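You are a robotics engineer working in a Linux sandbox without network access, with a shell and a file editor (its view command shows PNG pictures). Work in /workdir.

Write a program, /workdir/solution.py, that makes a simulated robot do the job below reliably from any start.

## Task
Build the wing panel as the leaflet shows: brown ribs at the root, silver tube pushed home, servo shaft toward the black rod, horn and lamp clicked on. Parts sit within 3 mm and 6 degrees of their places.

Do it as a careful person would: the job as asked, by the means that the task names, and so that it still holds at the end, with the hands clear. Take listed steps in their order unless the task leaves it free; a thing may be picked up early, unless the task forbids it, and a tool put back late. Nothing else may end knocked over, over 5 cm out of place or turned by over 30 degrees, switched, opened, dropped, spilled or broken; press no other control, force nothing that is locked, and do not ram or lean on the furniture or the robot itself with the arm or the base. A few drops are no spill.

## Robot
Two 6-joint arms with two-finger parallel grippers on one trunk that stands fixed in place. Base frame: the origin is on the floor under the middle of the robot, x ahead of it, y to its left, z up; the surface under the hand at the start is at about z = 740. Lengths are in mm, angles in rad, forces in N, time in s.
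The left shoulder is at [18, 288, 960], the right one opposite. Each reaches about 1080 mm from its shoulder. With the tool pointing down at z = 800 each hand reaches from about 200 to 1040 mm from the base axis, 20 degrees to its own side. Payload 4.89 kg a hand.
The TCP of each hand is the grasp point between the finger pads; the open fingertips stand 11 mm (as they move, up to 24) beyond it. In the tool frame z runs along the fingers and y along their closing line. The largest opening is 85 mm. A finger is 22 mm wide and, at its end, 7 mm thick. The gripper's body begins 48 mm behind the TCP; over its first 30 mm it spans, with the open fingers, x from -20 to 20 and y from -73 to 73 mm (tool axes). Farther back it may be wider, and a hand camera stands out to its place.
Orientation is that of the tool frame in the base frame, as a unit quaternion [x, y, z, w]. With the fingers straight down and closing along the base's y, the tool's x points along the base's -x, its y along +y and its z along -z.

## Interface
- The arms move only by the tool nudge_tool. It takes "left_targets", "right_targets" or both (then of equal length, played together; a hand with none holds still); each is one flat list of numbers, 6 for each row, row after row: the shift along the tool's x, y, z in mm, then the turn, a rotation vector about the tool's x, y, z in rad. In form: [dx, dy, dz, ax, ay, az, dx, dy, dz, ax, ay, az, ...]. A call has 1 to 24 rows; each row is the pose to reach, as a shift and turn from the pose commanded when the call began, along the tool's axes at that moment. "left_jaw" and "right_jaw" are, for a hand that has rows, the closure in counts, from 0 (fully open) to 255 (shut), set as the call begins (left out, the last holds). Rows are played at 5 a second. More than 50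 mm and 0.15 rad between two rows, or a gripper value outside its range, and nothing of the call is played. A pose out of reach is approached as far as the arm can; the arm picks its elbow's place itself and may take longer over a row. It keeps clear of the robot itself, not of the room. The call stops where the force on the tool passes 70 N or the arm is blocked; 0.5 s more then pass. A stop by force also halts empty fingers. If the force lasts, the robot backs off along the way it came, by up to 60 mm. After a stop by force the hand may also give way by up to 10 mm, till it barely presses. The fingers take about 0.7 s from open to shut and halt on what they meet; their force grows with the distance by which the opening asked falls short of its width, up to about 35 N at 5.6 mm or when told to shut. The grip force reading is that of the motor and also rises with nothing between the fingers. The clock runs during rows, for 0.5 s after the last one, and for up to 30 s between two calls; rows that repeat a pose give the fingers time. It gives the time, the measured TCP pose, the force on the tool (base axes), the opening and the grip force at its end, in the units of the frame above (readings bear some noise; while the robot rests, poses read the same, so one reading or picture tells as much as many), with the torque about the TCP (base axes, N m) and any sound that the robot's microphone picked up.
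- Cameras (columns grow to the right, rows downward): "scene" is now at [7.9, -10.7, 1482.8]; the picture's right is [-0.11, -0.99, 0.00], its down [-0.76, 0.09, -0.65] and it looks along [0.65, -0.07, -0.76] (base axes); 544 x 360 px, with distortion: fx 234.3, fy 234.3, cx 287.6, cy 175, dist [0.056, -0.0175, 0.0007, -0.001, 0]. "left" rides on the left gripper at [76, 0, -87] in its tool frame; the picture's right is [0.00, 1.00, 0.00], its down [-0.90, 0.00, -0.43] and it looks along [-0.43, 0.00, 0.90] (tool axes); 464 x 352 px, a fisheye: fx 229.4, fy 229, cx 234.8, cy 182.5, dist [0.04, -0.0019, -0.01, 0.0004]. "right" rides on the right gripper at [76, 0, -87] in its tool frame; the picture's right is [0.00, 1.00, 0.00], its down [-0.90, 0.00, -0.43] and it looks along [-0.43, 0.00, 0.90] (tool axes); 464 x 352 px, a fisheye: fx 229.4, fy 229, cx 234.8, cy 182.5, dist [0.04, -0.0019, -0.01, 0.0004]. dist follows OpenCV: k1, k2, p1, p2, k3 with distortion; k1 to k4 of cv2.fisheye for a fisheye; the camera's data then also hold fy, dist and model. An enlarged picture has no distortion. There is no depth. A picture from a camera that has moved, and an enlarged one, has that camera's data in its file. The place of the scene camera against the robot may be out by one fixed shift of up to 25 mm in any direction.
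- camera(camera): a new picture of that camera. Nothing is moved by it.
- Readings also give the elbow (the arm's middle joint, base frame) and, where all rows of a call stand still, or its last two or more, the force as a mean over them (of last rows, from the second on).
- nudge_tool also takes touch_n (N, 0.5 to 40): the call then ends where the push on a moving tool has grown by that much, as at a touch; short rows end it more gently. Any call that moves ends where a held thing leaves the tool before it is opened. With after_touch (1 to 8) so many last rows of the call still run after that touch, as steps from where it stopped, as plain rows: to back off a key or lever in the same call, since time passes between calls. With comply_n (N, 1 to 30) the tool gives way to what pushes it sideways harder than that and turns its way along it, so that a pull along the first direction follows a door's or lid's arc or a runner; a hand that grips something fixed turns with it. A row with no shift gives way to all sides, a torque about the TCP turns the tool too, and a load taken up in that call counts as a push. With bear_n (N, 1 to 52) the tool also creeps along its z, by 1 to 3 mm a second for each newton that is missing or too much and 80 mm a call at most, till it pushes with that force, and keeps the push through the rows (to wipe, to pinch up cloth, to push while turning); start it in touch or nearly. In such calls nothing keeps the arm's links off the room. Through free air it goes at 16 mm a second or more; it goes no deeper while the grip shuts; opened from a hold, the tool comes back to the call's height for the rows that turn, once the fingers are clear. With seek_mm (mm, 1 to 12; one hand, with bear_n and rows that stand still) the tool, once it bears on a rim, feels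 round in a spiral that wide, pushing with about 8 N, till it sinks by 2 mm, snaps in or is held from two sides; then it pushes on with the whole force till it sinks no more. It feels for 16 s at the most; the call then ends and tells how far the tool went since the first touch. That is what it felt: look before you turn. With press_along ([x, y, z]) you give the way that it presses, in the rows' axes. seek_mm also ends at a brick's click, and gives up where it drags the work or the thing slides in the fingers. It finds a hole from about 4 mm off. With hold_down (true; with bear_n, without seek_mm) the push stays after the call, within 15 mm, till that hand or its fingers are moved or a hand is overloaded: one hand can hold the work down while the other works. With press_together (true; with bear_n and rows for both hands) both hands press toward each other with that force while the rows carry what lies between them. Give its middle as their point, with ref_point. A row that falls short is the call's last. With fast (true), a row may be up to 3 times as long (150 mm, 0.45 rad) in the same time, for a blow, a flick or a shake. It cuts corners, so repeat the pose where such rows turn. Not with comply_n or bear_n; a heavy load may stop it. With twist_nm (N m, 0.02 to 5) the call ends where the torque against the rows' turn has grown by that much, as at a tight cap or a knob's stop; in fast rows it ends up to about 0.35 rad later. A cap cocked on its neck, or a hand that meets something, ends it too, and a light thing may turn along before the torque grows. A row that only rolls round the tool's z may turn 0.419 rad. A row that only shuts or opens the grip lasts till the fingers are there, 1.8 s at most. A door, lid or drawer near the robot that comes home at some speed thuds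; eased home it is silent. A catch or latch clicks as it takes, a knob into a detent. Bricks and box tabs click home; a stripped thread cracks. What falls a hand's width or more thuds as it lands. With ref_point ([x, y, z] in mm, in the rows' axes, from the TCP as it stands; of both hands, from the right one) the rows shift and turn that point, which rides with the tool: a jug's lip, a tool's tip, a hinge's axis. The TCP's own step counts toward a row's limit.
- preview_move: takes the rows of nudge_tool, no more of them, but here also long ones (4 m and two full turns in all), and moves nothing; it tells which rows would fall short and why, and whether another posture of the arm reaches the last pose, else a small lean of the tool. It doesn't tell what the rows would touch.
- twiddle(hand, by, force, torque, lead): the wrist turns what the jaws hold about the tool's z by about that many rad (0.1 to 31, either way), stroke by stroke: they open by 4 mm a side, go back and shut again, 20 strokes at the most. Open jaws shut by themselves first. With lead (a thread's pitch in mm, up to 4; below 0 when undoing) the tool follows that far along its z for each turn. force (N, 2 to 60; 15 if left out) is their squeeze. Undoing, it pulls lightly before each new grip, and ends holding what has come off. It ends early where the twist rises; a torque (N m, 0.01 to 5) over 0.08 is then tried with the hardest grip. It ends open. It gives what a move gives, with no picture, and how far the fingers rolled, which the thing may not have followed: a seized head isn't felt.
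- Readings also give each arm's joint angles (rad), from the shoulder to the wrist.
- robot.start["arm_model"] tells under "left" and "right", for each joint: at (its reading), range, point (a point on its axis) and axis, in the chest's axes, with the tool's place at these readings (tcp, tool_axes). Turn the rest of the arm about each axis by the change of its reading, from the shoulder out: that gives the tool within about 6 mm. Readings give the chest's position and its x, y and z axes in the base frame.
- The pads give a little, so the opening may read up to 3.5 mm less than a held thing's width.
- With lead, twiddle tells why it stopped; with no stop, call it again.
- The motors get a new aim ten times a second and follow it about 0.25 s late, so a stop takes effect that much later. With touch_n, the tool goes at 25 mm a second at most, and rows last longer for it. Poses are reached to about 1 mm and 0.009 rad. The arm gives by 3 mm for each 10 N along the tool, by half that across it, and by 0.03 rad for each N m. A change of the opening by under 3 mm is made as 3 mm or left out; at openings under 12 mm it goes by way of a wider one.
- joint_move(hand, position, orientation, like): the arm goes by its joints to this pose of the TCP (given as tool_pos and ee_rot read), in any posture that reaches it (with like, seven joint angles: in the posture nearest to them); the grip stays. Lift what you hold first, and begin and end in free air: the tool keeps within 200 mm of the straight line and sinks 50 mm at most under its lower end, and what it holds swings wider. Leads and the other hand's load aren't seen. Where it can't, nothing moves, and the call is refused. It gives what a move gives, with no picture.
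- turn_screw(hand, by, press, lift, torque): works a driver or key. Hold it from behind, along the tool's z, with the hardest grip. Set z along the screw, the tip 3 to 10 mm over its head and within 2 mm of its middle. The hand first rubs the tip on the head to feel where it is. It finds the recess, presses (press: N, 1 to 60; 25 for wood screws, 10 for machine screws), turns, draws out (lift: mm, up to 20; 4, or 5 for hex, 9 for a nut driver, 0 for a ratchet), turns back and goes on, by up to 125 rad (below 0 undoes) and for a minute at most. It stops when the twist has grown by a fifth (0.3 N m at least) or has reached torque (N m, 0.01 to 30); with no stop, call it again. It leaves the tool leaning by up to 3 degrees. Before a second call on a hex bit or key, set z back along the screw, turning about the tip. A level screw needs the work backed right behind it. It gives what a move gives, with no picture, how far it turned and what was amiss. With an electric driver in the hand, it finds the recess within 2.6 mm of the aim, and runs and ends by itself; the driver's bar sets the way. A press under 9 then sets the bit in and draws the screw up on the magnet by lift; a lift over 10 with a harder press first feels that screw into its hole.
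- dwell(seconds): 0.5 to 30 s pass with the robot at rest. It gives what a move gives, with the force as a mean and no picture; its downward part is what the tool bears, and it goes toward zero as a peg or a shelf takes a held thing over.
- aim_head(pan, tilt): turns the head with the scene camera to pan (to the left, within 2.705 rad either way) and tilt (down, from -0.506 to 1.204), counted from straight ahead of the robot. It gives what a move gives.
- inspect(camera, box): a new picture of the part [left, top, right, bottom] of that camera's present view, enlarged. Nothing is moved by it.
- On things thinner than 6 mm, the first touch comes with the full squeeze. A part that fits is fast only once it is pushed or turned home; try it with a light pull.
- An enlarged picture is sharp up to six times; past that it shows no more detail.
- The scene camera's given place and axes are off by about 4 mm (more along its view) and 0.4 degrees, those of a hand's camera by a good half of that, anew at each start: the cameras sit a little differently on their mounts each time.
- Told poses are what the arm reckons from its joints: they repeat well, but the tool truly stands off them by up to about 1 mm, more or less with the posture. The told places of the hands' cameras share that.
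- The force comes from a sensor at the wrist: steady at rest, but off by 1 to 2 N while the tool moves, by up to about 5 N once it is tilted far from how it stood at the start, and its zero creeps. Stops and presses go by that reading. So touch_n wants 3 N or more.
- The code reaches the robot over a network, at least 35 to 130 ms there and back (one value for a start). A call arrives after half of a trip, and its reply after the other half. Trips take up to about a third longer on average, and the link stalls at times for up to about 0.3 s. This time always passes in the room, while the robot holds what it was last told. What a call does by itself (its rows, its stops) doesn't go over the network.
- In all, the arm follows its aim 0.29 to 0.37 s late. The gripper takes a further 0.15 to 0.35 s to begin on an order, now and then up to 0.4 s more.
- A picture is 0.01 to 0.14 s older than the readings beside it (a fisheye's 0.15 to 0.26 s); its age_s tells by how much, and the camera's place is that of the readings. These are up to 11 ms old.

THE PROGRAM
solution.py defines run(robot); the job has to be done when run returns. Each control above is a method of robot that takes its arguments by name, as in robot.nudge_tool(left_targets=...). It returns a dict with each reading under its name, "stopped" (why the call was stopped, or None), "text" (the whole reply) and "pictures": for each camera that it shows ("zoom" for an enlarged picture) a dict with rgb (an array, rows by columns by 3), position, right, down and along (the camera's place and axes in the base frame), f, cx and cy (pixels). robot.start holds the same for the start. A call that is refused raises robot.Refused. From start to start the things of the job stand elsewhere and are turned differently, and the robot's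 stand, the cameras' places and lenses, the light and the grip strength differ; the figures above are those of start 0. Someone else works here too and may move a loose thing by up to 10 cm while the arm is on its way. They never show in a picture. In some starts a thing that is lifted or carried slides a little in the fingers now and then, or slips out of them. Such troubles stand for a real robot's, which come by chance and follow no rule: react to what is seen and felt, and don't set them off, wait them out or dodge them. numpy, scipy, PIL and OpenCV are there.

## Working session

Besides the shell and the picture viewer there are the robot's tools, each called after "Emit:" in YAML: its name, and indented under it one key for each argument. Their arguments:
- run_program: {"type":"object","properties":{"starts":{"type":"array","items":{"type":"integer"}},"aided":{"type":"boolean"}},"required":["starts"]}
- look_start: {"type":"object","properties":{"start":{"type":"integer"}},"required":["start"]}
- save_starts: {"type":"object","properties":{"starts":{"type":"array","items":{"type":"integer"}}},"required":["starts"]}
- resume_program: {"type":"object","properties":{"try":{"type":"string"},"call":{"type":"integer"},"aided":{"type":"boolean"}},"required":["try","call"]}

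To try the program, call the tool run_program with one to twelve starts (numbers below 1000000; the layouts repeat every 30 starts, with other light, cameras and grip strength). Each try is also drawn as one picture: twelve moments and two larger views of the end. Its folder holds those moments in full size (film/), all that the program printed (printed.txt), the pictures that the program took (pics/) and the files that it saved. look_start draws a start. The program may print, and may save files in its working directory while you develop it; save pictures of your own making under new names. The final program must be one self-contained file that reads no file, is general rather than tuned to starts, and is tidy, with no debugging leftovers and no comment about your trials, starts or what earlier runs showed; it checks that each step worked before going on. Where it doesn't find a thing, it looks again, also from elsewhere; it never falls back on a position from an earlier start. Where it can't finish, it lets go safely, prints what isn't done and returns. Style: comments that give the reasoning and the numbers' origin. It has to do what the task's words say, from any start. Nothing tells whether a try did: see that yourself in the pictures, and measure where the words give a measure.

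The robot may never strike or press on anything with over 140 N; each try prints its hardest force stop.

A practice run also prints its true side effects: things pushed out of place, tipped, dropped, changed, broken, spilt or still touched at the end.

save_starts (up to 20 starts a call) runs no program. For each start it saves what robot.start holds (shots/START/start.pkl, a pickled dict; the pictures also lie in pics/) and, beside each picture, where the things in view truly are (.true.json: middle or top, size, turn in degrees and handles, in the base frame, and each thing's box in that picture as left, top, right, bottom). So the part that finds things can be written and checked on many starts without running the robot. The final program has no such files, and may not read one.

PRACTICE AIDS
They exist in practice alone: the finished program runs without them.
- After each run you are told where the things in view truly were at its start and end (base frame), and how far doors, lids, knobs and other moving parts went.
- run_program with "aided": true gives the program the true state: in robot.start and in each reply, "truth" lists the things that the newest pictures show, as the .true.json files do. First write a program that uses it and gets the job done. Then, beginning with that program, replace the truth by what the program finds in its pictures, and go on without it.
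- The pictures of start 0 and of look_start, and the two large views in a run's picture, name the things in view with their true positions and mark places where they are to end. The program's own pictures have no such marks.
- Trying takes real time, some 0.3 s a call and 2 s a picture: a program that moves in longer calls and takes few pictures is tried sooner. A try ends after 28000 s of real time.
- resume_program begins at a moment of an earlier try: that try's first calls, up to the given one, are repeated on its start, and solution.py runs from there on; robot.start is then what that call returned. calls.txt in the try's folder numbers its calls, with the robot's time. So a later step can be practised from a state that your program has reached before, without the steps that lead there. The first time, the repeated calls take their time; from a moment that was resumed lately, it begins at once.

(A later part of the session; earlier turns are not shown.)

View /workdir/runs/033_start5/film.png

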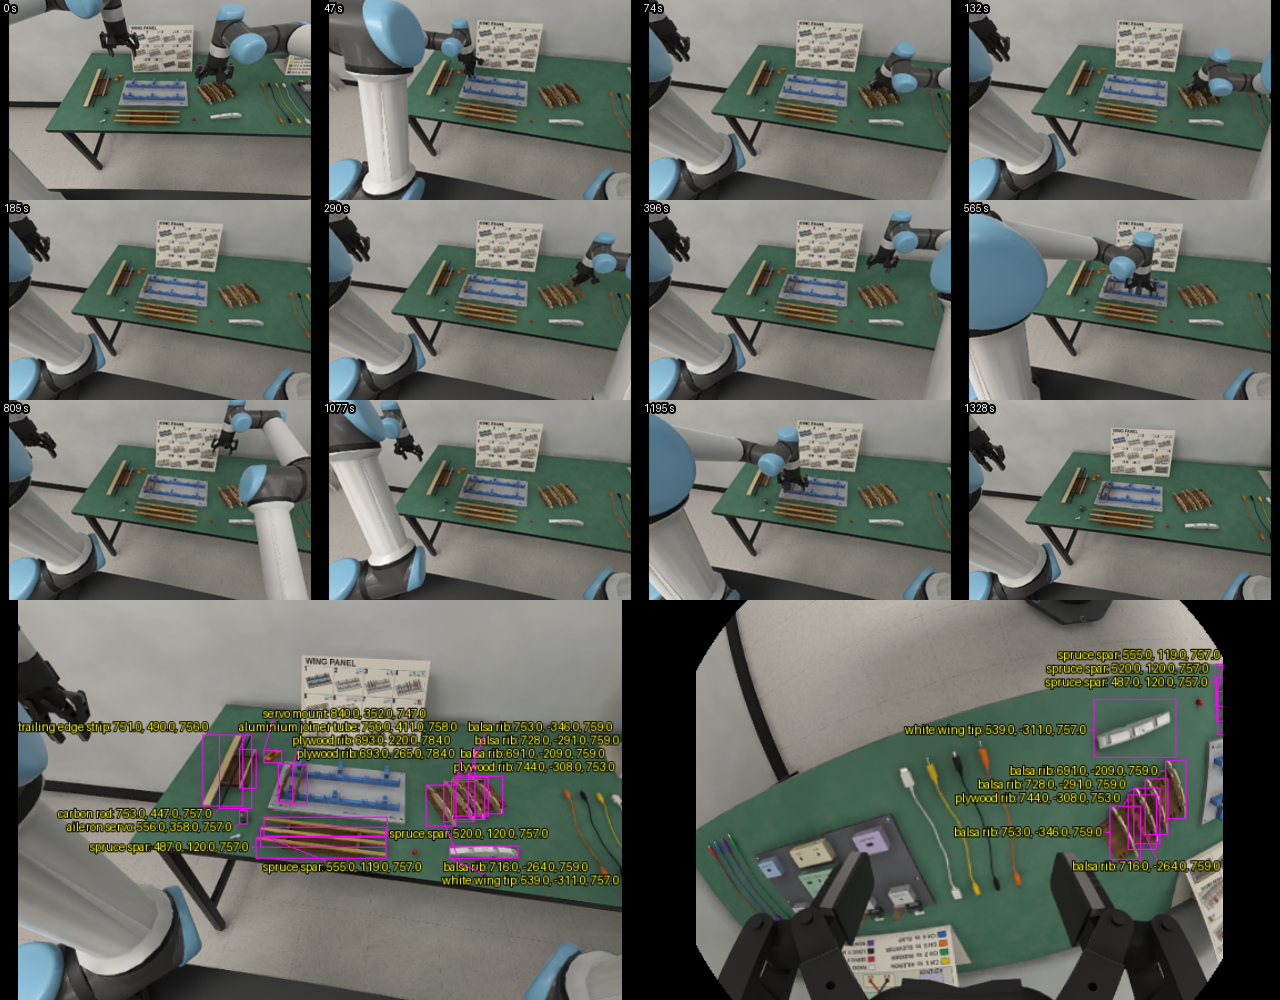

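```bash
cd /workdir; cat dev/src/10_geometry.py dev/src/20_models.py
```

```text
"""Builds the wing panel on its jig, in the order of the leaflet.

Every thing is a small model made of convex solids, whose edges are fitted to the cameras' pictures.
Places are given in the jig's frame: the origin is on the table, under the crossing of the root rib and
the main spar; x runs to the trailing edge, y from tip to root, z up. Lengths are in mm, angles in rad.
"""
import heapq
import math
from collections import namedtuple
from dataclasses import dataclass, replace
from functools import cached_property, lru_cache
from itertools import combinations, islice, product

import cv2
import numpy as np
from numpy.linalg import inv, norm
from scipy import ndimage
from scipy.optimize import least_squares
from scipy.spatial import ConvexHull
from scipy.spatial.transform import Rotation

# ---------------------------------------------------------------------------------------------- geometry

UP = np.array([0.0, 0.0, 1.0])


def twist(v):
    """The pose (or poses) given by a shift and a rotation vector, six numbers each."""
    v = np.asarray(v, float)
    pose = np.zeros(v.shape[:-1] + (4, 4))
    pose[..., :3, :3] = Rotation.from_rotvec(v[..., 3:]).as_matrix()
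    pose[..., :3, 3] = v[..., :3]
    pose[..., 3, 3] = 1
    return pose


def untwist(pose):
    return np.r_[pose[:3, 3], Rotation.from_matrix(pose[:3, :3]).as_rotvec()]


def frame(x=0.0, y=0.0, z=0.0, yaw=0.0):
    return twist([x, y, z, 0, 0, yaw])


def turn(x=0.0, y=0.0, z=0.0):
    return twist([0, 0, 0, x, y, z])


def shifted(pose, way):
    return frame(*way) @ pose


def raised(pose, height):
    return frame(z=height) @ pose


def pivoted(pose, pivot, rotation):
    """The pose after a turn, given as a rotation vector, about a fixed point."""
    return twist([*pivot, *rotation]) @ frame(*-pivot) @ pose


def arc(start, end):
    """The rotation vector that takes one direction to another by the shortest way."""
    axis = np.cross(start, end) + (1e-9, 0, 0)
    return unit(axis) * math.atan2(norm(axis), start @ end)


def yaw_of(pose):
    """The direction of the pose's x, seen from above."""
    return math.atan2(pose[1, 0], pose[0, 0])


def slant(pose):
    """How far the pose's z is from upright."""
    return math.acos(np.clip(pose[2, 2], -1, 1))


def carry(pose, points):
    return np.asarray(points, float) @ np.swapaxes(pose[..., :3, :3], -1, -2) + (
        pose[:3, 3] if pose.ndim == 2 else pose[:, None, :3, 3])


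def unit(v):
    return v / (norm(v, axis=-1, keepdims=True) + 1e-15)


def wrap(angle):
    return (angle + math.pi) % math.tau - math.pi


def box(xs, ys, zs):
    return np.array([(x, y, z) for x in xs for y in ys for z in zs], float)


def prism_x(outline, xs):
    return np.array([(x, y, z) for x in xs for y, z in outline], float)


def prism_y(outline, ys):
    return np.array([(x, y, z) for y in ys for x, z in outline], float)


def lathe(rings, x=0.0, y=0.0, sides=24):
    """A solid of revolution about an upright axis; rings are (radius, height)."""
    a = np.arange(sides) * math.tau / sides
    return np.vstack([np.c_[x + r * np.cos(a), y + r * np.sin(a), np.full(sides, z)] for r, z in rings])


def dowel(rings, height):
    """A solid of revolution that lies along x at that height."""
    return lathe(rings)[:, (2, 0, 1)] + height * UP


class Shape:
    """A union of convex solids, each given by its corners, with sample points along its outer edges.

    A white spot is a point that shows white whatever the colour of the rest. The look is the shape whose edges
    a picture shows, where that is not the shape itself."""

    def __init__(self, solids, spacing=2.0, white_spot=None, look=None):
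        self.solids, self.white_spot, self.look = solids, white_spot, look or self
        self.corners = np.vstack(solids)
        self.planes = []
        rows = []
        for corners in solids:
            hull = ConvexHull(corners)
            normals = hull.equations[:, :3]
            self.planes.append(np.unique(hull.equations.round(5), axis=0))
            for a, others in enumerate(hull.neighbors):
                for k, b in enumerate(others):
                    if b > a and normals[a] @ normals[b] < 0.9999:
                        p, q = corners[np.delete(hull.simplices[a], k)]
                        length = norm(q - p)
                        count = max(1, int(length / spacing))
                        # Short edges weigh more per mm: they alone fix a long part lengthwise.
                        weight = length / count / math.sqrt(max(length, 6.0))
                        rows += [np.r_[p + t * (q - p), (q - p) / length, normals[a], normals[b], weight]
                                 for t in (np.arange(count) + 0.5) / count]
        rows = np.array(rows)
        points, a, b = rows[:, :3], rows[:, 6:9], rows[:, 9:12]
        # An edge is a mere seam where one of its faces runs on into another solid.
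        seam = (self.distance(points + 0.1 * a - 0.03 * b) < 0) | (self.distance(points + 0.1 * b - 0.03 * a) < 0)
        self.points, self.along, self.face_a, self.face_b = np.hsplit(rows[~seam, :12], 4)
        self.weight = rows[~seam, 12]
        self.low, self.high = self.corners.min(0), self.corners.max(0)
        self.middle = (self.low + self.high) / 2
        self.radius = norm(self.corners - self.middle, axis=1).max()
        self.slender = self.high[0] - self.low[0] > 10 * (self.high - self.low)[1:].max()

    @cached_property
    def skin(self):
        """Points strewn evenly over the surface, and their normals, each as long as the area that it stands for."""
        hulls = [ConvexHull(corners) for corners in self.solids]
        triangles = np.vstack([hull.points[hull.simplices] for hull in hulls])
        areas = norm(np.cross(*(triangles[:, k] - triangles[:, 0] for k in (1, 2))), axis=1) / 2
        count = 360
        drawn = np.searchsorted(np.cumsum(areas), (np.arange(count) + 0.5) / count * areas.sum())
        points = np.einsum('nk,nkd->nd', np.random.default_rng(0).dirichlet((1, 1, 1), count), triangles[drawn])
        normals = np.vstack([hull.equations[:, :3] for hull in hulls])[drawn]
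        outer = self.distance(points + 0.05 * normals) > 0
        return points[outer], normals[outer] * areas.sum() / count

    @cached_property
    def drawn_out(self):
        """The look of a slender shape, run on past both of its ends."""
        return Shape([solid * (2, 1, 1) for solid in self.look.solids], 1.5)

    @cached_property
    def balance(self):
        """The centre of weight, and the facets that the shape can lie on."""
        volumes = [ConvexHull(corners).volume for corners in self.solids]
        centre = np.average([(corners.min(0) + corners.max(0)) / 2 for corners in self.solids], 0, volumes)
        return centre, ConvexHull(self.corners).equations

    def settle(self, pose):
        """The pose in which the shape comes to rest on the table: it tips onto the facet under its weight."""
        centre, facets = self.balance
        for _ in range(12):
            depths = -(facets @ (*centre, 1)) / np.maximum(facets[:, :3] @ -pose[2, :3], 1e-6)
            pose = pivoted(pose, carry(pose, centre), arc(pose[:3, :3] @ facets[depths.argmin(), :3], -UP))
        return raised(pose, -self.bottom(pose))

    def bottom(self, pose):
        return carry(pose, self.corners)[:, 2].min()

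    def top(self, pose):
        return carry(pose, self.corners)[:, 2].max()

    def apart(self, pose, other):
        """How far a corner moves at the most from the one pose to the other."""
        return norm(carry(pose, self.corners) - carry(other, self.corners), axis=1).max()

    def distance(self, points):
        """A lower bound on each point's distance from the shape; below zero inside it."""
        return np.min([(points @ p[:, :3].T + p[:, 3]).max(1) for p in self.planes], axis=0)

    def gap(self, other, pose, enough):
        """The room between this shape and another one that has that pose in its frame, up to enough."""
        room = enough
        if norm(carry(pose, other.middle) - self.middle) < self.radius + other.radius + enough:
            for shape, points in ((self, carry(pose, other.points)), (other, carry(inv(pose), self.points))):
                points = points[((points > shape.low - room) & (points < shape.high + room)).all(1)]
                if len(points):
                    room = min(room, shape.distance(points).min())
        return room

    def hides(self, points, eye, margin):
        """Which points the shape, grown by the margin, hides from the eye."""
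        hidden = np.zeros(len(points), bool)
        for p in self.planes:
            near = points @ p[:, :3].T + p[:, 3] - margin
            far = p[:, :3] @ eye + p[:, 3] - margin
            cut = near / np.where(near == far, 1e-9, near - far)
            enter = np.where(near > 0, np.where(far > 0, 2, cut), 0).max(1)
            leave = np.where((near <= 0) & (far > 0), cut, 1).min(1)
            hidden |= enter < leave
        return hidden


# ------------------------------------------------------------------------------------------------ models
# All sizes were measured on close pictures of the kit; the places come from the leaflet's view from above.
# A part's frame has x along its length, y across it (the way the fingers close) and z up.

TABLE = 740.0                                   # height of the table in the base frame
SLOTS = (0, -45, -90, -135, -180, -250, -290)   # y of the rib slots, from the root
TIP_SLOT = -337
SADDLES = (-22, -158, -310)                     # y of the spar saddles and of the trailing edge's rests
BED = 30.0                                      # height of the combs, saddles and rests


def jig_solids():
    def post(middle, inner, outer, foot, top):
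        side = math.copysign(1, inner)
        return [(middle + inner, foot), (middle + outer, foot), (middle + outer, top),
                (middle + inner + 1.4 * side, top), (middle + inner, top - 2.6)]

    solids = [box((-66, 144), (-372, 35), (0, 11.1)), prism_x(post(0, 12, 18, 11.1, 37.3), (-8, 8))]
    for xs in ((-26, -14), (74, 86)):
        solids.append(box(xs, (-354.3, 16), (11.1, BED)))
        for side in (1, -1):
            solids += [prism_x(post(y, 2.3 * side, 8.4 * side, BED, 39.4), xs) for y in SLOTS]
            solids.append(prism_x(post(TIP_SLOT, 11.35 * side, 17.3 * side, BED, 39.4), xs))
    for y in SADDLES:
        ys = (y - 6, y + 6)
        solids += [box((-12, 12), ys, (11.1, BED)), box((108, 142), ys, (11.1, BED)),
                   prism_y(post(0, 135.3, 142, BED, 36.3), ys)]
        solids += [prism_y(post(0, 5.25 * side, 12 * side, BED, 36), ys) for side in (1, -1)]
    return solids


# The aerofoil of ribs and tip as (distance from the nose, height), and its notches as (from, to, floor).
FOIL_TOP = ((0, 9.2), (1.8, 13), (5, 16.6), (9.4, 19.4), (18.5, 22.9), (25, 25), (40, 27.3), (53.5, 28),
            (66.5, 28), (80, 27), (95, 25), (113.4, 21.3), (126.5, 18.7), (170, 6.4))
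FOIL_BOTTOM = ((0, 9.2), (1.8, 5.7), (6, 3.2), (14, 1.2), (25, 0.3), (40, 0), (170, 0))
NOTCHES = ((10.7, 17.3, 15.2), (54.7, 65.3, 22), (114.7, 125.3, 14.3))
CHAMFER = 1.2


def foil_slice(start, end, floor=None, roof=None):
    """The outline of the aerofoil between two distances from the nose, with x from mid-chord."""
    stops = sorted({start, end, *(c for c, _ in FOIL_TOP + FOIL_BOTTOM if start < c < end)})
    lower = [(c - 85, np.interp(c, *zip(*FOIL_BOTTOM)) if roof is None else roof) for c in stops]
    if floor is not None:
        return lower + [(start - 85, floor), (end - 85, floor)]
    inner = (start + CHAMFER * (start > 0), end - CHAMFER * (end < 170))
    tops = [*inner, *(c for c in stops if inner[0] < c < inner[1])]
    return (lower + [(c - 85, np.interp(c, *zip(*FOIL_TOP))) for c in tops]
            + [(c - 85, np.interp(c, *zip(*FOIL_TOP)) - 2) for c in (start, end) if 0 < c < 170])


def foil_solids(ys):
    bounds = [0, *(c for notch in NOTCHES for c in notch[:2]), 170]
    outlines = [foil_slice(start, end) for start, end in zip(bounds[::2], bounds[1::2])]
    # The main spar's notch has a twin from below, for the lower spar.
    outlines += [foil_slice(*notch, roof=6.2 if notch is NOTCHES[1] else None) for notch in NOTCHES]
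    return [prism_y(outline, ys) for outline in outlines]


def tip_solids():
    whole = np.array(foil_slice(0, 170))
    outer = np.vstack([prism_y(whole, (-3.2,)), prism_y(whole * (1, 0.86), (-11,))])
    return foil_solids((-3.2, 11)) + [outer, lathe(((7.3, 22), (7.3, 28.1)), -0.8, 2),
                                      lathe(((1.9, 28.1), (1.9, 32.5), (1.1, 34.2)), -0.8, 2, 12)]


def mount_solids():
    def wall(inner, outer, side):
        """In section, with the chamfer that leads the servo in."""
        return np.array([(inner, 0), (outer, 0), (outer, 12.4), (inner + 1.7, 12.4), (inner, 10.3)]) * (side, 1)

    solids = [box((-33, -21.1), (-11.6, 11.6), (12.4, 14.7)), box((24.4, 33), (-11.6, 11.6), (4.7, 7.1))]
    for side in (1, -1):
        solids += [box((19.4 * side, 24.4 * side), (-11.6, 11.6), (0, 12.4)),
                   prism_x(wall(7.2, 11.6, side), (-19.4, 19.4)), prism_y(wall(14.4, 19.4, side), (-7.2, 7.2))]
    return solids


SHAFT = -7.15   # x of the shaft on the servo
JIG = Shape(jig_solids(), 3.0)
COMBS = Shape(JIG.solids[1:], 3.0)   # the jig's blue parts
SPAR = Shape([box((-175, 175), (-5, 5), (0, 6))])
RIB = Shape(foil_solids((-2, 2)), 1.3)
TIP = Shape(tip_solids())
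WEDGE = twist([0, 0, 2.07, -0.086, 0, 0])   # the middle plane of the trailing edge when that lies on a face
STRIP = Shape([carry(WEDGE, prism_x(((-12.5, -3.15), (12.5, -1), (12.5, 1), (-12.5, 3.15)), (-168, 168)))])
ROD = Shape([dowel(((3, -175), (3, 175)), 3)], 3.0)
# The tube's flanks mirror what lies under it, so only its upper part stands out.
GLEAM = Shape([dowel(((1.8, -92.5), (3, -89.2), (3, 89.2), (1.8, 92.5)), 5)])
TUBE = Shape([dowel(((2.5, -92.5), (4, -89.2), (4, 89.2), (2.5, 92.5)), 4)], look=GLEAM)
MOUNT = Shape(mount_solids(), 1.5)
SERVO = Shape([box((-14, 14), (-6.65, 6.65), (0, 25.6)), box((-19.4, 19.4), (-6.65, 6.65), (18.6, 20.3)),
               lathe(((6.44, 25.6), (6.44, 29.6)), SHAFT), lathe(((2.6, 25.6), (2.6, 28.9)), 1.3, 0, 16),
               lathe(((2.44, 29.6), (2.44, 33.2), (1.7, 34.4)), SHAFT, 0, 16)], 1.0, (SHAFT, 0, 33))
HORN = Shape([lathe(((5.5, 0), (5.5, 9))), box((4, 22), (-3, 3), (6.9, 8.9))], 1.0)
LAMP = Shape([lathe(((6.5, 0), (6.5, 10), (5.3, 12.5), (3.2, 15), (1, 16)))], 1.0)

# What the parts come in, and the leaflet, which leans back by 30 degrees from its foot at x = 0.
RACK_BASE = box((-57, 66), (-105, 105), (0, 5))
RACK_SLOTS = [frame(0, y, 5) for y in range(90, -91, -30)]
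RACK = Shape([RACK_BASE] + [carry(slot, box((x - 6, x + 6), (2.8 * side, 6.7 * side), (0, 6)))
                            for slot, x, side in product(RACK_SLOTS, (-45, 55), (1, -1))], 3.0)
FULL_RACK = Shape([RACK_BASE] + [carry(slot, solid) for slot in RACK_SLOTS for solid in RIB.solids], 3.0)
SPAR_TRAY = Shape([box((-104, 104), (-50, 50), (0, 4))]
                  + [box((x - 4, x + 4), (-50, 50), (4, 18)) for x in (-100, 100)], 4.0)
LONG_TRAY = Shape([box((-74, 74), (-52, 60), (0, 4))]
                  + [box((x - 5, x + 5), (-52, 60), (4, 18)) for x in (-69, 69)], 4.0)
TRAY_HEIGHT = 14.0
HOLDERS = (RACK, SPAR_TRAY, LONG_TRAY)
LEAFLET = Shape([prism_y(((0, 2), (150, 262), (200, 0), (3, 0)), (-212, 212))], 6.0)
LEAFLET_FOOT = Shape([box((0, 50), (-212, 212), (0, 2))], 6.0)


# ------------------------------------------------------------------------------------------------- grips

DOWN = np.diag([-1.0, 1.0, -1.0, 1.0])      # the tool with its fingers down, closing along y, its camera toward -x
PAD = 11.0                                  # half the width of a finger
ACROSS, LENGTHWISE, EDGEWISE = np.eye(4), frame(yaw=math.pi / 2), turn(x=math.pi / 2)   # closing along y, x, z


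def fingertip(width):
    """How far the fingers reach beyond the TCP at that opening; they swing on 57 mm links."""
    return math.sqrt(57 ** 2 - (width / 2 - 6.3) ** 2) - 32.8


# The joints at the forearm's end fit into a ball of 70 mm radius.
FOREARM_END = Shape([lathe(((30, -70), (70, -30), (70, 30), (30, 70)), sides=8)], 10.0)


@lru_cache(None)
def gripper(width, whole=True):
    """The gripper at that opening, in the tool's frame: body, palm and fingers; whole, with camera and wrist."""
    half, tip = width / 2, fingertip(width)
    solids = [box((-38, 38), (-42, 42), (-150, -70)), box((-20, 20), (-30, 30), (-70, -48))]
    solids += [box((38, 98), (-24, 24), (-125, -72)), lathe(((60, -150), (60, -300)), sides=8)] * whole
    for side in (1, -1):
        link = ((half + 7.5, tip - 6), (half + 16.5, tip - 16), (half + 20, tip - 40), (half + 7.5, tip - 40))
        knuckle = ((half + 2, tip - 38), (half + 24, tip - 38), (max(half + 31, 58), -62), (max(half + 31, 58), -78),
                   (8, -78))
        solids += [box((-PAD, PAD), (half * side, (half + 7.5) * side), (tip - 38, tip)),
                   prism_x(np.array(link) * (side, 1), (-8, 8)), prism_x(np.array(knuckle) * (side, 1), (-20, 20))]
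    return Shape(solids, 4.0)


@dataclass(frozen=True, eq=False)
class Grip:
    tool: np.ndarray        # the tool's pose in the part's frame
    contact: np.ndarray     # the place between the pads, in the tool's frame; the part can pivot about its y
    width: float
    cost: float             # about 1 for each thing that makes the grip less sure
    fitting: bool           # whether the part can go into the wing with it


def grips(shape, closing, places, leans, depths, fitting=False, offsets=(0,), camera_sides=(0, math.pi), doubt=0.0):
    """Grips on the places (x, z) of a shape, the first place being the best.

    The tool leans about the closing line, and the place lies so deep between the pads and so far off their middle."""
    found = []
    for (rank, (x, z)), lean, side, depth, offset in product(enumerate(places), leans, camera_sides, depths, offsets):
        contact = frame(x, 0, z) @ closing
        tips = contact @ turn(y=lean) @ frame(yaw=side) @ DOWN @ frame(offset, 0, depth)
        points = carry(inv(tips), np.vstack([shape.points, shape.skin[0]]))
        between = points[(abs(points[:, 0]) < PAD) & (points[:, 2] < 0) & (points[:, 2] > -38), 1]
        width = np.ptp(between)
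        tool = tips @ frame(0, between.min() + width / 2, -fingertip(width))
        cost = doubt + 0.3 * rank + 3 * (1 / depth - 1 / depths[0]) + abs(offset) / 6
        found.append(Grip(tool, inv(tool) @ contact, width, cost, fitting))
    return found


@dataclass(frozen=True, eq=False)
class Release:
    pose: np.ndarray        # of the part as it is let go, over the origin
    rest: float             # the slant at which it comes to lie
    topple: float           # the angle by which it tips till then
    cost: float


@dataclass(frozen=True, eq=False)
class Kind:
    """What there is to know about one sort of part."""
    name: str
    shape: Shape
    colour: str
    shelf: float                        # the height at which it is laid out
    grips: list
    likenesses: tuple = (np.eye(4),)    # turns after which it is the same part
    axis: tuple = None                  # a point and the direction of the line that it is round about

    @property
    def fitting_grips(self):
        return [grip for grip in self.grips if grip.fitting]

    @cached_property
    def releases(self):
        """The ways to let the part go on the table; the more upright it ends and the less it topples, the better.

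        A small part can be let go tilted, if it would tip onto the same side from 0.17 rad more or less."""
        shape, found = self.shape, []
        if shape.radius > 50:
            poses = [np.eye(4), *(shape.settle(turn(x=angle)) for angle in (math.pi / 2, -math.pi / 2))]
        else:
            poses = [turn(*axis * angle) for axis, angle in product(np.eye(3)[:2], FINELY_ROUND)
                     if np.ptp([slant(shape.settle(turn(*axis * (angle + off)))) for off in (-0.17, 0, 0.17)]) < 0.2]
        for pose in poses:
            rest = shape.settle(pose)
            topple = norm(arc(pose[2, :3], rest[2, :3]))
            pose = shifted(pose, -np.r_[carry(pose, shape.middle)[:2], shape.bottom(pose)])
            found += [Release(pose @ likeness, round(slant(rest), 1), topple, 3 * slant(rest) + 6 * topple)
                      for likeness in self.likenesses]
        return found

    def plain(self, pose):
        """Of the poses that look the same, the most upright; a round part is turned till its y is level."""
        if self.axis:
            point, direction = carry(pose, self.axis[0]), pose[:3, :3] @ self.axis[1]
            level = np.cross(UP, direction)
            if norm(level) > 0.1:
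                pose = pivoted(pose, point, direction * math.atan2(np.cross(pose[:3, 1], level) @ direction,
                                                                   pose[:3, 1] @ level))
        return min((pose @ likeness for likeness in self.likenesses), key=lambda pose: round(slant(pose), 3))


def at(xs, z):
    return [(x, z) for x in xs]


def rolled(angle, z):
    return frame(z=z) @ turn(x=angle) @ frame(z=-z)


# With its fitting grips a part is taken as it is laid out. The others set it right after a fall: a long part is
# handed to the other hand, and a small one turns by a quarter as the tool swings from one side to the other.
STEEP = (0, -0.2, 0.2, -0.4, 0.4)
EITHER_FACE = (0, -0.35, 0.35, math.pi, math.pi - 0.35, math.pi + 0.35)
FINELY_ROUND = np.arange(48) * math.tau / 48
ALL_ROUND = FINELY_ROUND[::2]
CORNERS = (0, -5, 5, -8.5, 8.5)     # close to the table, a leaning tool gets at a small part only with a corner
END_FOR_END = (np.eye(4), frame(yaw=math.pi))
GAPS = (6.5, 51.5, -51)             # where the fingers on a long part pass between ribs, saddles and rests
ANYWHERE = (0, 30, -30, 60, -60, 90, -90, 120, -120, 150, -150)


def foil_grips(shape, z, depths):
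    """By the faces, or by top and bottom, preferably where those run nearly parallel."""
    return (grips(shape, ACROSS, at((0, -10, 10, 25, -30, 40, -48), z), STEEP, (9, 5), True)
            + grips(shape, ACROSS, at((-25, 0, 25, -50, 50), 10), (-0.7, 0.7, *EITHER_FACE[3:]), (7, 1))
            + grips(shape, EDGEWISE, at((-25, -10, -42, 12, 42, -58, 58), 10), EITHER_FACE, depths))


def small_grips(shape, z, lengthwise_z, skews=(0,)):
    """From all round, with either closing line that lets the part turn upright; the third gets it out of a corner."""
    found = grips(shape, ACROSS, [(0, z)], FINELY_ROUND, (5, 2.7), offsets=CORNERS)
    for skew in skews:
        found += grips(shape, frame(yaw=skew) @ LENGTHWISE, [(0, lengthwise_z)], ALL_ROUND, (5, 2.7), offsets=CORNERS)
    return found + grips(shape, EDGEWISE, [(0, shape.middle[2])], ALL_ROUND, (5, 2.7, 1), offsets=CORNERS[:3], doubt=1)


SPRUCE_SPAR = Kind('spar', SPAR, 'spruce', TRAY_HEIGHT,
                   grips(SPAR, ACROSS, at(GAPS, 3), STEEP, (4.5, 2.5, 1.2), True)
                   + grips(SPAR, ACROSS, at(ANYWHERE, 3), (0, -0.6, 0.6), (4.5, 2))
                   + grips(SPAR, EDGEWISE, at(ANYWHERE, 3), (0,), (6, 3.5)),
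                   tuple(end @ rolled(angle, 3) for angle in (0, math.pi) for end in END_FOR_END))
# Close to a neighbour, only the fingers' thin ends fit beside a rib.
BROWN_RIB = Kind('brown rib', RIB, 'brown', 5.0,
                 foil_grips(RIB, 19, (7, 3, 1.2)) + grips(RIB, ACROSS, at((-8, -43), 24), (0,), (2,), True, doubt=2))
BALSA_RIB = replace(BROWN_RIB, name='balsa rib', colour='balsa')
WING_TIP = Kind('wing tip', TIP, 'white', 0.0, foil_grips(TIP, 17, (8, 3)))
EDGE_STRIP = Kind('trailing edge', STRIP, 'balsa', TRAY_HEIGHT,
                  grips(STRIP, ACROSS, at((-44.5, 46, -20, 20), 2), STEEP, (4, 1.4), True)
                  + grips(STRIP, ACROSS, at(ANYWHERE, 2), (0, -0.6, 0.6), (4, 1.4))
                  + grips(STRIP, EDGEWISE, at(ANYWHERE, 2), (0, math.pi), (8,)),
                  (np.eye(4), WEDGE @ turn(y=math.pi) @ inv(WEDGE)))
CARBON_ROD = Kind('black rod', ROD, 'black', TRAY_HEIGHT,
                  grips(ROD, ACROSS, at(GAPS, 3), STEEP, (4, 2.2), True)
                  + grips(ROD, ACROSS, at(ANYWHERE, 3), (0, -0.6, 0.6), (4, 2.2)),
                  END_FOR_END, ((0, 0, 3), (1, 0, 0)))
# The tube is taken by the end that stays outside the wing: best with the tool leaning back so far that the hand's
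# camera sees the other end and the hole that it has to enter, else upright.
SILVER_TUBE = Kind('silver tube', TUBE, 'silver', TRAY_HEIGHT,
                   grips(TUBE, ACROSS, at((82, 85), 4), (0.8,), (5,), True, camera_sides=(0,))
                   + grips(TUBE, ACROSS, at((85, 88), 4), (0, 0.2), (5, 3), True, camera_sides=(0,), doubt=5)
                   + grips(TUBE, ACROSS, at(ANYWHERE[:5], 4), (0, -0.6, 0.6), (5, 3)),
                   END_FOR_END, (GLEAM.middle, (1, 0, 0)))
SERVO_MOUNT = Kind('servo mount', MOUNT, 'orange', 0.0,
                   grips(MOUNT, ACROSS, at((0, -8, 8), 9), STEEP, (6,), True) + small_grips(MOUNT, 7, 10))
# The servo is taken above the mount's rim.
AILERON_SERVO = Kind('servo', SERVO, 'grey', 0.0,
                     grips(SERVO, ACROSS, at((-3, -7, 3), 25), STEEP, (3.5,), True) + small_grips(SERVO, 19.5, 19.5))
# On its side, the horn lies askew by 0.11 rad, since its lever is narrower than its hub.
SERVO_HORN = Kind('horn', HORN, 'white', 0.0,
                  grips(HORN, ACROSS, at((0,), 4.5), STEEP, (2.7,), True, (0, -4, 4, -7, 7))
                  + small_grips(HORN, 4.5, 7.9, (-0.11, 0.11)))
RED_LAMP = Kind('lamp', LAMP, 'red', 0.0,
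                grips(LAMP, ACROSS, at((0,), 5), STEEP, (3,), True, (0, -5, 5))
                + grips(LAMP, ACROSS, at((0,), 6), ALL_ROUND, (2.7, 1.5), offsets=CORNERS),
                tuple(frame(yaw=angle) for angle in ALL_ROUND[::2]), ((0, 0, 0), (0, 0, 1)))
```

```bash
cd /workdir; cat dev/hooks.py | cut -c1-220; ls runs/033_start5 | head -30; ls dev
```

```text
# ---- development only
import pickle as _pk, io as _io, base64 as _b64, zlib as _zl
np.set_printoptions(precision=2,suppress=True,linewidth=170,legacy='1.25')
def _pack(r):
    r=dict(r); r['pictures']={k:{**v,'rgb':None} for k,v in r.get('pictures',{}).items()}
    r.pop('arm_model',None); r['text']=r.get('text','')[:2500]; return r
class _Enough(Exception): pass
_LIMIT=[10**9]
class _Rec:
    def __init__(s,robot):
        s._r=robot; s.start=robot.start; s.Refused=robot.Refused; s._f=open('rec.pkl','wb'); s.n=0
        _pk.dump(('start',{},_pack(robot.start)),s._f)
    def __getattr__(s,name):
        def f(**k):
            s.n+=1
            if s.n>_LIMIT[0]:
                _LIMIT[0]=10**9; raise _Enough()
            r=getattr(s._r,name)(**k)
            _pk.dump((name,k,_pack(r)),s._f); s._f.flush(); return r
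        return f
def _names():
    return {k:v for k,v in globals().items() if isinstance(v,(Shape,Kind)) or (isinstance(v,type) and v.__module__==Shape.__module__)}
def snapshot(builder):
    robot=builder.link.robot
    if getattr(robot,'replay',False) is True: return
    builder.link.reply=_pack(builder.link.reply)
    for c in (builder.head,*builder.arms): c.data={**c.data,'rgb':None}
    o=builder.overview; builder.overview=(cv2.imencode('.jpg',cv2.resize(o.rgb,None,fx=.25,fy=.25,interpolation=cv2.INTER_AREA))[1],o.focal/4,o.centre/4,o.pose,o.mat)
    with open(f'state_{robot.n+_OFFSET[0]}.pkl','wb') as f: _pickler(f,robot).dump(builder)
    builder.overview=o
def restore(data,robot):
    names={**_names(),'robot':robot}
    class U(_pk.Unpickler):
        def persistent_load(s,k): return gripper(*k) if isinstance(k,tuple) else names[k]
    b=U(_io.BytesIO(data)).load()
    if isinstance(getattr(b,'overview',None),tuple): b.overview=Picture(cv2.imdecode(b.overview[0],1),*b.overview[1:4],b.overview[4]); b.overview.mat=MAT
    return b
_run=run; _OFFSET=[0]; _STATE=None
def run(robot):
    robot=robot if getattr(robot,'replay',False) is True else _Rec(robot)
    if _STATE:
        builder=restore(_zl.decompress(_b64.b64decode(_STATE)),robot)
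        builder.link.reply={**builder.link.reply,**robot.start}
        fresh=leaflet_steps()
        for old,new in zip(builder.seats,fresh): new.part=old.part
        builder.seats=fresh
        Builder.prepare=lambda self:None
        Builder.__new__=lambda cls,*a:builder
        Builder.__init__=lambda self,*a:None
    _run(robot)
DEG=np.array([1,1,1,57.3,57.3,57.3]); _shown=[0]; SHOW=[None]
_cases=[]
def _pickler(f,robot=None):
    ids={id(v):k for k,v in _names().items()}; ids[id(robot)]='robot'
    class P(_pk.Pickler):
        def persistent_id(s,o): return ids.get(id(o)) or getattr(o,'_key',None) if isinstance(o,Shape) else ids.get(id(o)) if o is not None else None
    return P(f)
_gripper=gripper
def gripper(*a):
    g=_gripper(*a); g._key=a; return g
_picture=Camera.picture
def _numbered(self,*a):
    p=_picture(self,*a); p.call=self.link.robot.n; p.mat=self.mat
    if max(p.rgb.shape)>700 and not SHOW[0] and getattr(self.link.robot,'replay',False) is not True: cv2.imwrite(f'pano_{p.call}.jpg',p.rgb[:,:,::-1],[1,97,cv2.IMWRITE_JPEG_SAMPLING_FACTOR,0x111111])
    return p
Camera.picture=_numbered
def show(tag,pictures,items,*extra):
    _shown[0]+=1
    if SHOW[0]: return SHOW[0](_shown[0],tag,pictures,items)
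    if not _cases: _cases.append(open('cases.pkl','wb'))
    f=_io.BytesIO(); _pickler(f).dump((tag,[(p.call,p.focal,p.centre,p.pose,p.mat,p.blockers) for p in pictures],items,extra))
    _pk.dump(f.getvalue(),_cases[0]); _cases[0].flush()
_print=print; _log=[]
def log(*a,**k):
    # the long log goes to a file, so that the reply of a run stays short
    if _log==[]: _log.append(open('log.txt','w'))
    _print(*a,**k,file=_log[0],flush=True)
def print(*a,**k):
    log(*a,**k)
    if not ('only' in _FAULTS and str(a[0]).startswith('Not done')): _print(*a,**k)
# fault injection: the fingers are opened for a moment somewhere along a carry
_FAULTS={}; _fault={'rng':None,'due':{}}
_grasp=Builder.grasp
def _faulty_grasp(self,part,hold):
    _grasp(self,part,hold)
    if _fault['rng'] is None: _fault['rng']=np.random.default_rng([_FAULTS.get('seed',0),int(abs(self.left.jig[1,3])*7)])
    rng=_fault['rng']; p=_FAULTS.get(part.kind.name,_FAULTS.get('all',0)); part._tried=getattr(part,'_tried',0)+1; first=part._tried in _FAULTS.get('times',(1,))
    rows=_FAULTS.get('early',7) if rng.random()<_FAULTS.get('share',0.7) else _FAULTS.get('rows',22)
    _fault['due'][hold.arm.name]=int(rng.integers(2,rows)) if first and rng.random()<p else None
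Builder.grasp=_faulty_grasp
_play=Arm.play
def _faulty_play(self,poses,opening=None,**o):
    due=_fault['due'].get(self.name)
    if due is None or not self.held or o: return _play(self,poses,opening,**o)
    if due>=len(poses):
        _fault['due'][self.name]-=len(poses); return _play(self,poses,opening,**o)
    _fault['due'][self.name]=None; log('   INJECT')
    if due>1: _play(self,poses[:due-1])
    _play(self,poses[max(due-1,0):due+2],self.width+12)
    _play(self,[self.tool],0); return _play(self,[self.tool])
Arm.play=_faulty_play

# aided runs: how far each part truly ends from its place
_finish=Builder.finish
def _judged(self):
    _finish(self)
    if 'truth' not in self.link.reply: return
    self.head.aim((20,-160,0)); truth=self.link.reply['truth']; out=[]
    names={'spar':'spruce spar','brown rib':'plywood rib','balsa rib':'balsa rib','wing tip':'white wing tip','trailing edge':'trailing edge strip','black rod':'carbon rod','silver tube':'aluminium joiner tube','servo mo
    jig=self.left.jig
    for seat in self.seats:
        if seat.kind.name not in names or seat.part is None: continue
        target=seat.target if not seat.base else seat.base.pose@seat.pose
        want=carry(jig@target,seat.kind.shape.middle)+(0,0,0.7)
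        errs=[np.array(t['centre'])-want for t in truth if t['name']==names[seat.kind.name]]
        e=min(errs,key=norm) if errs else np.full(3,999)
        if norm(e)>2.0: out.append(f'{seat.name} {e.round(1).tolist()}')
    print('OFF:',out)
Builder.finish=_judged

# a seat gets so many calls; the run ends at the first seat that fails before the small parts
_fit=Builder.fit
def _bounded(self,seat):
    if seat.base and not seat.base.part: return
    if 'only' in _FAULTS and seat.name not in _FAULTS['only']: return
    _LIMIT[0]=self.link.robot.n+_FAULTS.get('limit',330)
    try: _fit(self,seat)
    except (Trouble,_Enough) as t:
        print('FAILED',seat.name,t or 'out of calls')
        if seat.kind.shape.radius>50 and seat.kind is not SILVER_TUBE: raise Trouble('given up')
        _LIMIT[0]=10**9; self.free_hands()
    finally: _LIMIT[0]=10**9
Builder.fit=_bounded
_true_up=Builder.true_up
Builder.true_up=lambda self,seat:seat.part and _true_up(self,seat)
calls.txt
cases.pkl
film
film.png
log.txt
pano_118.jpg
pano_154.jpg
pano_16.jpg
pano_194.jpg
pano_215.jpg
pano_264.jpg
pano_313.jpg
pano_535.jpg
pano_61.jpg
pics
printed.txt
rec.pkl
solution.py
state_186.pkl
state_38.pkl
state_93.pkl
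build.sh
cases.py
changes.py
dbg.py
disc.py
ed.py
fars.py
hooks.py
lenw.py
lg.sh
m_jig.py
m_parts.py
m_parts2.py
m_parts3.py
mont.py
parfit.py
routes.py
routes2.py
rp.py
src
src_v2
src_v3
src_v4
track.py
v1.py
xlib.py
```

```bash
cd /workdir; cat dev/src/40_robot.py; grep -n "def devlib" -A12 dev/*.py | head -30
```

```text
# ------------------------------------------------------------------------------------------------- robot

JAW_WIDTHS = ((0, 255), (8.8, 230), (15, 210), (25.2, 180), (38.8, 140), (58.4, 80), (85.2, 0))   # (mm, counts)
ROW_SHIFT, ROW_TURN, ROWS = 45.0, 0.135, 24     # a little under the limits of a row, and the rows of a call


class Trouble(Exception):
    """A step didn't work out."""


class Link:
    """The robot, with its latest readings."""

    def __init__(self, robot):
        self.robot, self.reply = robot, robot.start
        self.heard = ''

    def call(self, control, **arguments):
        try:
            reply = getattr(self.robot, control)(**arguments)
        except self.robot.Refused as refusal:
            raise Trouble(f'{control} was refused: {refusal}') from refusal
        self.reply = {**self.reply, **reply}
        self.heard += ' '.join(line for line in reply['text'].splitlines() if line.startswith('heard'))
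        return reply


def camera_pose(data):
    pose = frame(*data['position'])
    pose[:3, :3] = Rotation.from_matrix(np.c_[data['right'], data['down'], data['along']]).as_matrix()
    return pose


class Camera:
    """A camera that gives enlarged pictures, posed in the jig's frame."""

    def __init__(self, link, name):
        self.link, self.name = link, name
        self.data = link.robot.start['pictures'][name]
        self.size = np.array(np.shape(self.data['rgb'])[1::-1])
        self.jig = frame(z=TABLE)       # the jig in the base frame, as it appears to this camera
        self.mount = np.eye(4)          # how the camera truly sits against its told pose
        self.mat = MAT

    def raw_pixels(self, slopes):
        """Where rays with these slopes (x/z, y/z) lie in the distorted picture; the leading terms will do."""
        radius, k = norm(slopes, axis=1, keepdims=True) + 1e-9, self.data['dist']
        angle = np.arctan(radius) if self.data['model'] == 'fisheye' else np.minimum(radius, 1.4)
        bent = angle * (1 + k[0] * angle ** 2 + k[1] * angle ** 4)
        return (self.data['cx'], self.data['cy']) + self.data['f'] * slopes / radius * bent

    def enlarge(self, slopes, aspect):
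        """An enlarged picture that takes in those rays, as far as the camera sees them."""
        at = self.raw_pixels(slopes).clip(0, self.size)
        shape = np.array([aspect, 1.0])
        # Past six times an enlarged picture shows no more, and a very wide one wastes its pixels on the corners.
        size = np.clip((np.ptp(at, axis=0) / shape).max(), self.size[0] / 6 / aspect + 1, 250) * shape
        corner = ((at.min(0) + at.max(0) - size) / 2).clip(0, self.size - size - 1)
        reply = self.link.call('inspect', camera=self.name, box=[int(v) for v in (*corner, *(corner + size))])
        return reply['pictures']['zoom']

    def picture(self, rgb, focal, centre, told):
        mat = mat_colour(rgb)
        self.mat = self.mat if mat is None else mat
        picture = Picture(rgb, focal, centre, inv(self.jig) @ told @ self.mount, self.mat)
        picture.told = told
        return picture

    def slopes(self, points, told):
        seen = carry(inv(inv(self.jig) @ told @ self.mount), points)
        return seen[:, :2] / np.maximum(seen[:, 2:], 1.0)

    def shoot(self, points, told, aspect):
        zoom = self.enlarge(self.slopes(points, told), aspect)
        return self.picture(np.asarray(zoom['rgb']), zoom['f'], (zoom['cx'], zoom['cy']), camera_pose(zoom))


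class Head(Camera):
    TILE = np.array([0.56, 0.36])   # slopes spanned by one tile of a panorama: about a pixel per mm on the table

    def __init__(self, link):
        super().__init__(link, 'scene')
        self.told = camera_pose(self.data)

    def aim(self, point):
        x, y, z = carry(self.jig, point) - self.told[:3, 3]
        self.link.call('aim_head', pan=math.atan2(y, x), tilt=math.atan2(-z, math.hypot(x, y)))
        self.told = camera_pose(self.link.call('camera', camera=self.name)['pictures'][self.name])

    def look(self, points):
        return self.shoot(points, self.told, self.size[0] / self.size[1])

    def panorama(self, points):
        """One sharp picture of a wide area. Its tiles share eye and axes, so they join by scale and shift alone."""
        slopes = self.slopes(points, self.told)
        low, span = slopes.min(0), np.ptp(slopes, axis=0)
        counts = np.ceil(span / (0.94 * self.TILE)).astype(int)
        focal = self.size[0] / self.TILE[0]
        size = (span * focal).astype(int)
        total, weights = np.zeros((size[1], size[0], 3), np.float32), np.zeros((size[1], size[0], 1), np.float32)
        for cell in np.ndindex(*counts):
            middle = low + (np.array(cell) + 0.5) * span / counts
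            zoom = self.enlarge(middle + 0.53 * span / counts * [(-1, -1), (-1, 1), (1, -1), (1, 1)],
                                self.size[0] / self.size[1])
            rgb, scale = np.asarray(zoom['rgb'], np.float32), focal / zoom['f']
            placing = np.c_[scale * np.eye(2), -low * focal - scale * np.array([zoom['cx'], zoom['cy']])]
            weight = cv2.warpAffine(np.pad(np.ones(np.array(rgb.shape[:2]) - 4), 2), placing, size)[..., None]
            total += weight * cv2.warpAffine(rgb, placing, size, flags=cv2.INTER_CUBIC)
            weights += weight
        rgb = (total / np.maximum(weights, 1e-6)).clip(0, 255).astype(np.uint8)
        return self.picture(rgb, focal, -low * focal, camera_pose(zoom))


def swing_and_yaw(tool):
    """Splits the tool's orientation into its lean from upright (a level rotation vector) and its yaw."""
    swing = arc(-UP, tool[:3, 2])
    return swing, yaw_of(turn(*-swing) @ tool @ DOWN)


Posture = namedtuple('Posture', 'spare heading roll forearm')


class Arm(Camera):
    """An arm with its gripper and camera. Its poses are the TCP's, in the jig's frame."""

    def __init__(self, link, name):
        super().__init__(link, name)
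        self.side = 1 if name == 'left' else -1
        self.camera_in_tool = inv(self.told) @ camera_pose(self.data)
        # The arm waits high and to its own side, out of the head's view and the other arm's way.
        self.parking = frame(480, 620 * self.side, 1080, 0.3 * self.side) @ DOWN
        self.aim = self.told    # the commanded pose, from which rows count; in the base frame
        self.held = None        # the thing in the fingers
        self.grip = None        # how they hold it

    def reading(self, name):
        return self.link.reply[f'{self.name}_{name}']

    @property
    def told(self):
        pose = frame(*self.reading('tool_pos'))
        pose[:3, :3] = Rotation.from_quat(self.reading('ee_rot')).as_matrix()
        return pose

    @property
    def tool(self):
        return inv(self.jig) @ self.told

    @property
    def width(self):
        return self.reading('width')

    @property
    def body(self):
        """The gripper as something that blocks a view."""
        return gripper(round(max(self.width, 0)), False), self.tool, 0.8

    @property
    def load(self):
        """The pose of the held thing."""
        return self.tool @ inv(self.grip.tool)

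    def posture(self, tool):
        """The arm at that pose: mm of reach to spare, the heading of its plane, the last joint's angle, and the
        place of the forearm's end.

        From the arm's model: the shoulder's axes cross at (60, 420, 960), the wrist is 242 mm behind the TCP and
        133 mm beside the arm's plane, a 100 mm link leads to it, and the two long links span 817 mm."""
        pose = self.jig @ tool
        across, _, along = pose[:3, :3].T
        shoulder = np.array([60, 420 * self.side, 960])
        wrist = pose[:3, 3] - 242 * along - shoulder
        heading = math.atan2(wrist[1], wrist[0]) + self.side * math.asin(133 / max(norm(wrist[:2]), 133))
        ahead = np.array([math.cos(heading), math.sin(heading), 0])
        link = unit(UP * (along @ ahead) - ahead * along[2])
        end = wrist - 100 * link
        roll = math.atan2(-link @ pose[:3, 1], -link @ across)
        return Posture(817 - math.hypot(end @ ahead, end[2]), heading, roll, carry(inv(self.jig), shoulder + end))

    def reaches(self, tool):
        """The last joint ends at 3.05 rad. With 600 mm to spare the forearm folds onto the upper arm, and close
        in front of the chest it meets the trunk or the other arm."""
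        posture = self.posture(tool)
        x, y, _ = carry(self.jig, posture.forearm)
        return 6 < posture.spare < 600 and abs(posture.roll) < 2.95 and (x > 260 or y * self.side > 200)

    def strain(self, tool):
        """A cost, from 0 to about 1, for poses near the ends of the arm's range."""
        posture = self.posture(tool)
        return 0.1 * abs(posture.roll) + 5 * max(0, abs(posture.roll) - 2.75) + max(0, 1 - posture.spare / 30)

    def pulled_in(self, tool):
        """The pose, shifted toward the shoulder as far as the reach calls for."""
        while self.posture(tool).spare < 8:
            heading = self.posture(tool).heading
            tool = frame(-5 * math.cos(heading), -5 * math.sin(heading)) @ tool
        return tool

    def path(self, start, goal, step=ROW_SHIFT):
        """Poses a row apart on the straight way, turning the way round that the last joint allows."""
        ends = []
        for pose in (start, goal):
            swing, yaw = swing_and_yaw(pose)
            _, heading, roll, _ = self.posture(pose)
            ends.append(np.r_[pose[:3, 3], swing, heading + roll + wrap(yaw - heading - roll)])
        change = ends[1] - ends[0]
        count = max(1, math.ceil(max(norm(change[:3]) / step, (norm(change[3:6]) + abs(change[6])) / ROW_TURN)))
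        return [twist(v[:6]) @ frame(yaw=v[6]) @ DOWN for v in np.linspace(*ends, count + 1)[1:]]

    def play(self, poses, opening=None, **options):
        """One call of rows."""
        start, end = self.aim, self.jig @ poses[-1]
        options[f'{self.name}_targets'] = [float(v) for pose in poses for v in untwist(inv(start) @ self.jig @ pose)]
        if opening is not None:
            options[f'{self.name}_jaw'] = int(np.interp(opening, *zip(*JAW_WIDTHS)))
        reply = self.link.call('nudge_tool', **options)
        if not reply['stopped'] and 'bear_n' not in options:
            self.aim = end
        elif "on the row's line" in reply['text']:
            way = unit((end - start)[:3, 3])
            self.aim = frame(*way * (way @ (self.told - end)[:3, 3])) @ end
        else:
            self.aim = self.told
        return reply

    def resync(self):
        """Commands the present pose outright, in free air.

        After a stop the commanded pose is known only as finely as the readings, and a long way magnifies that.
        With it known, the arm is off by no more than half of its steps, which are 1 mm and 0.01 rad."""
        self.aim = self.told
        self.link.call('joint_move', hand=self.name, position=self.aim[:3, 3].tolist(),
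                       orientation=Rotation.from_matrix(self.aim[:3, :3]).as_quat().tolist(),
                       like=self.reading('joint angles'))

    def follow(self, poses, opening=None, **options):
        """Plays the poses and comes to rest at the last; tells whether something stopped the arm on the way."""
        poses = poses + poses[-1:]
        for first in range(0, len(poses), ROWS - 2):
            stopped = self.play(poses[first:first + ROWS - 2], opening, **options)['stopped']
            if self.held and ('left the tool' in (stopped or '') or self.width < 1.5):
                part, self.held = self.held, None
                log('   DROP at', untwist(self.load) * DEG, 'width', self.width, 'call', self.link.robot.n)  #DEV
                part.lose(self.load)
                raise Trouble(f'the {part.kind.name} slipped out of the fingers')
            if stopped:
                return True
        return False

    def move(self, goal, opening=None):
        """Goes through free air to the goal."""
        if self.follow(self.path(inv(self.jig) @ self.aim, goal), opening):
            raise Trouble(f'the {self.name} arm was stopped: {self.link.reply["stopped"]}')
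        if norm((self.tool - goal)[:3, 3]) > 12:
            raise Trouble(f'the {self.name} arm fell short')

    def feel(self, goal, force, step):
        """Goes to the goal by steps of that length, unless it meets that force first; tells whether it did."""
        return self.follow(self.path(inv(self.jig) @ self.aim, goal, step), touch_n=force)

    def back_off(self, distance):
        self.move(self.pulled_in(self.tool @ frame(z=-distance)))

    def set_fingers(self, opening):
        self.play([self.tool], opening)
        self.play([self.tool])

    def look(self, points):
        picture = self.shoot(points, self.told @ self.camera_in_tool, 1.0)
        picture.blockers.append(self.body)
        return picture
dev/rp.py:4:def devlib():
dev/rp.py-5-    src=''.join(open(f).read() for f in sorted(glob.glob('/workdir/dev/src/[0-9]*.py')))+open('/workdir/dev/hooks.py').read()
dev/rp.py-6-    open('/tmp/sol_dev.py','w').write(src); sys.path.insert(0,'/tmp')
dev/rp.py-7-    import sol_dev; sol_dev.log=sol_dev.print=print; return sol_dev
dev/rp.py-8-def load(S,folder,call,upto=None,base=0):
dev/rp.py-9-    r=Replay(folder,upto); r.n=call-base
dev/rp.py-10-    b=S.restore(open(f'{folder}/state_{call}.pkl','rb').read(),r); return b
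dev/rp.py-11-if __name__=='__main__':
dev/rp.py-12-    S=devlib(); folder=sys.argv[1]; call=int(sys.argv[2]); upto=int(sys.argv[3]); cols=int(sys.argv[4]) if len(sys.argv)>4 else 4
dev/rp.py-13-    sc=float(sys.argv[5]) if len(sys.argv)>5 else 1; tags=sys.argv[6].split(',') if len(sys.argv)>6 else None
dev/rp.py-14-    base=min(int(f.split('_')[-1][:-4]) for f in glob.glob(folder+'/state_*.pkl')); base=base if records(folder)[0][2].get('clock',0)>1 else 0
dev/rp.py-15-    b=load(S,folder,call,upto-base,base); ims=[]
dev/rp.py-16-    def show(n,tag,pictures,items):
```

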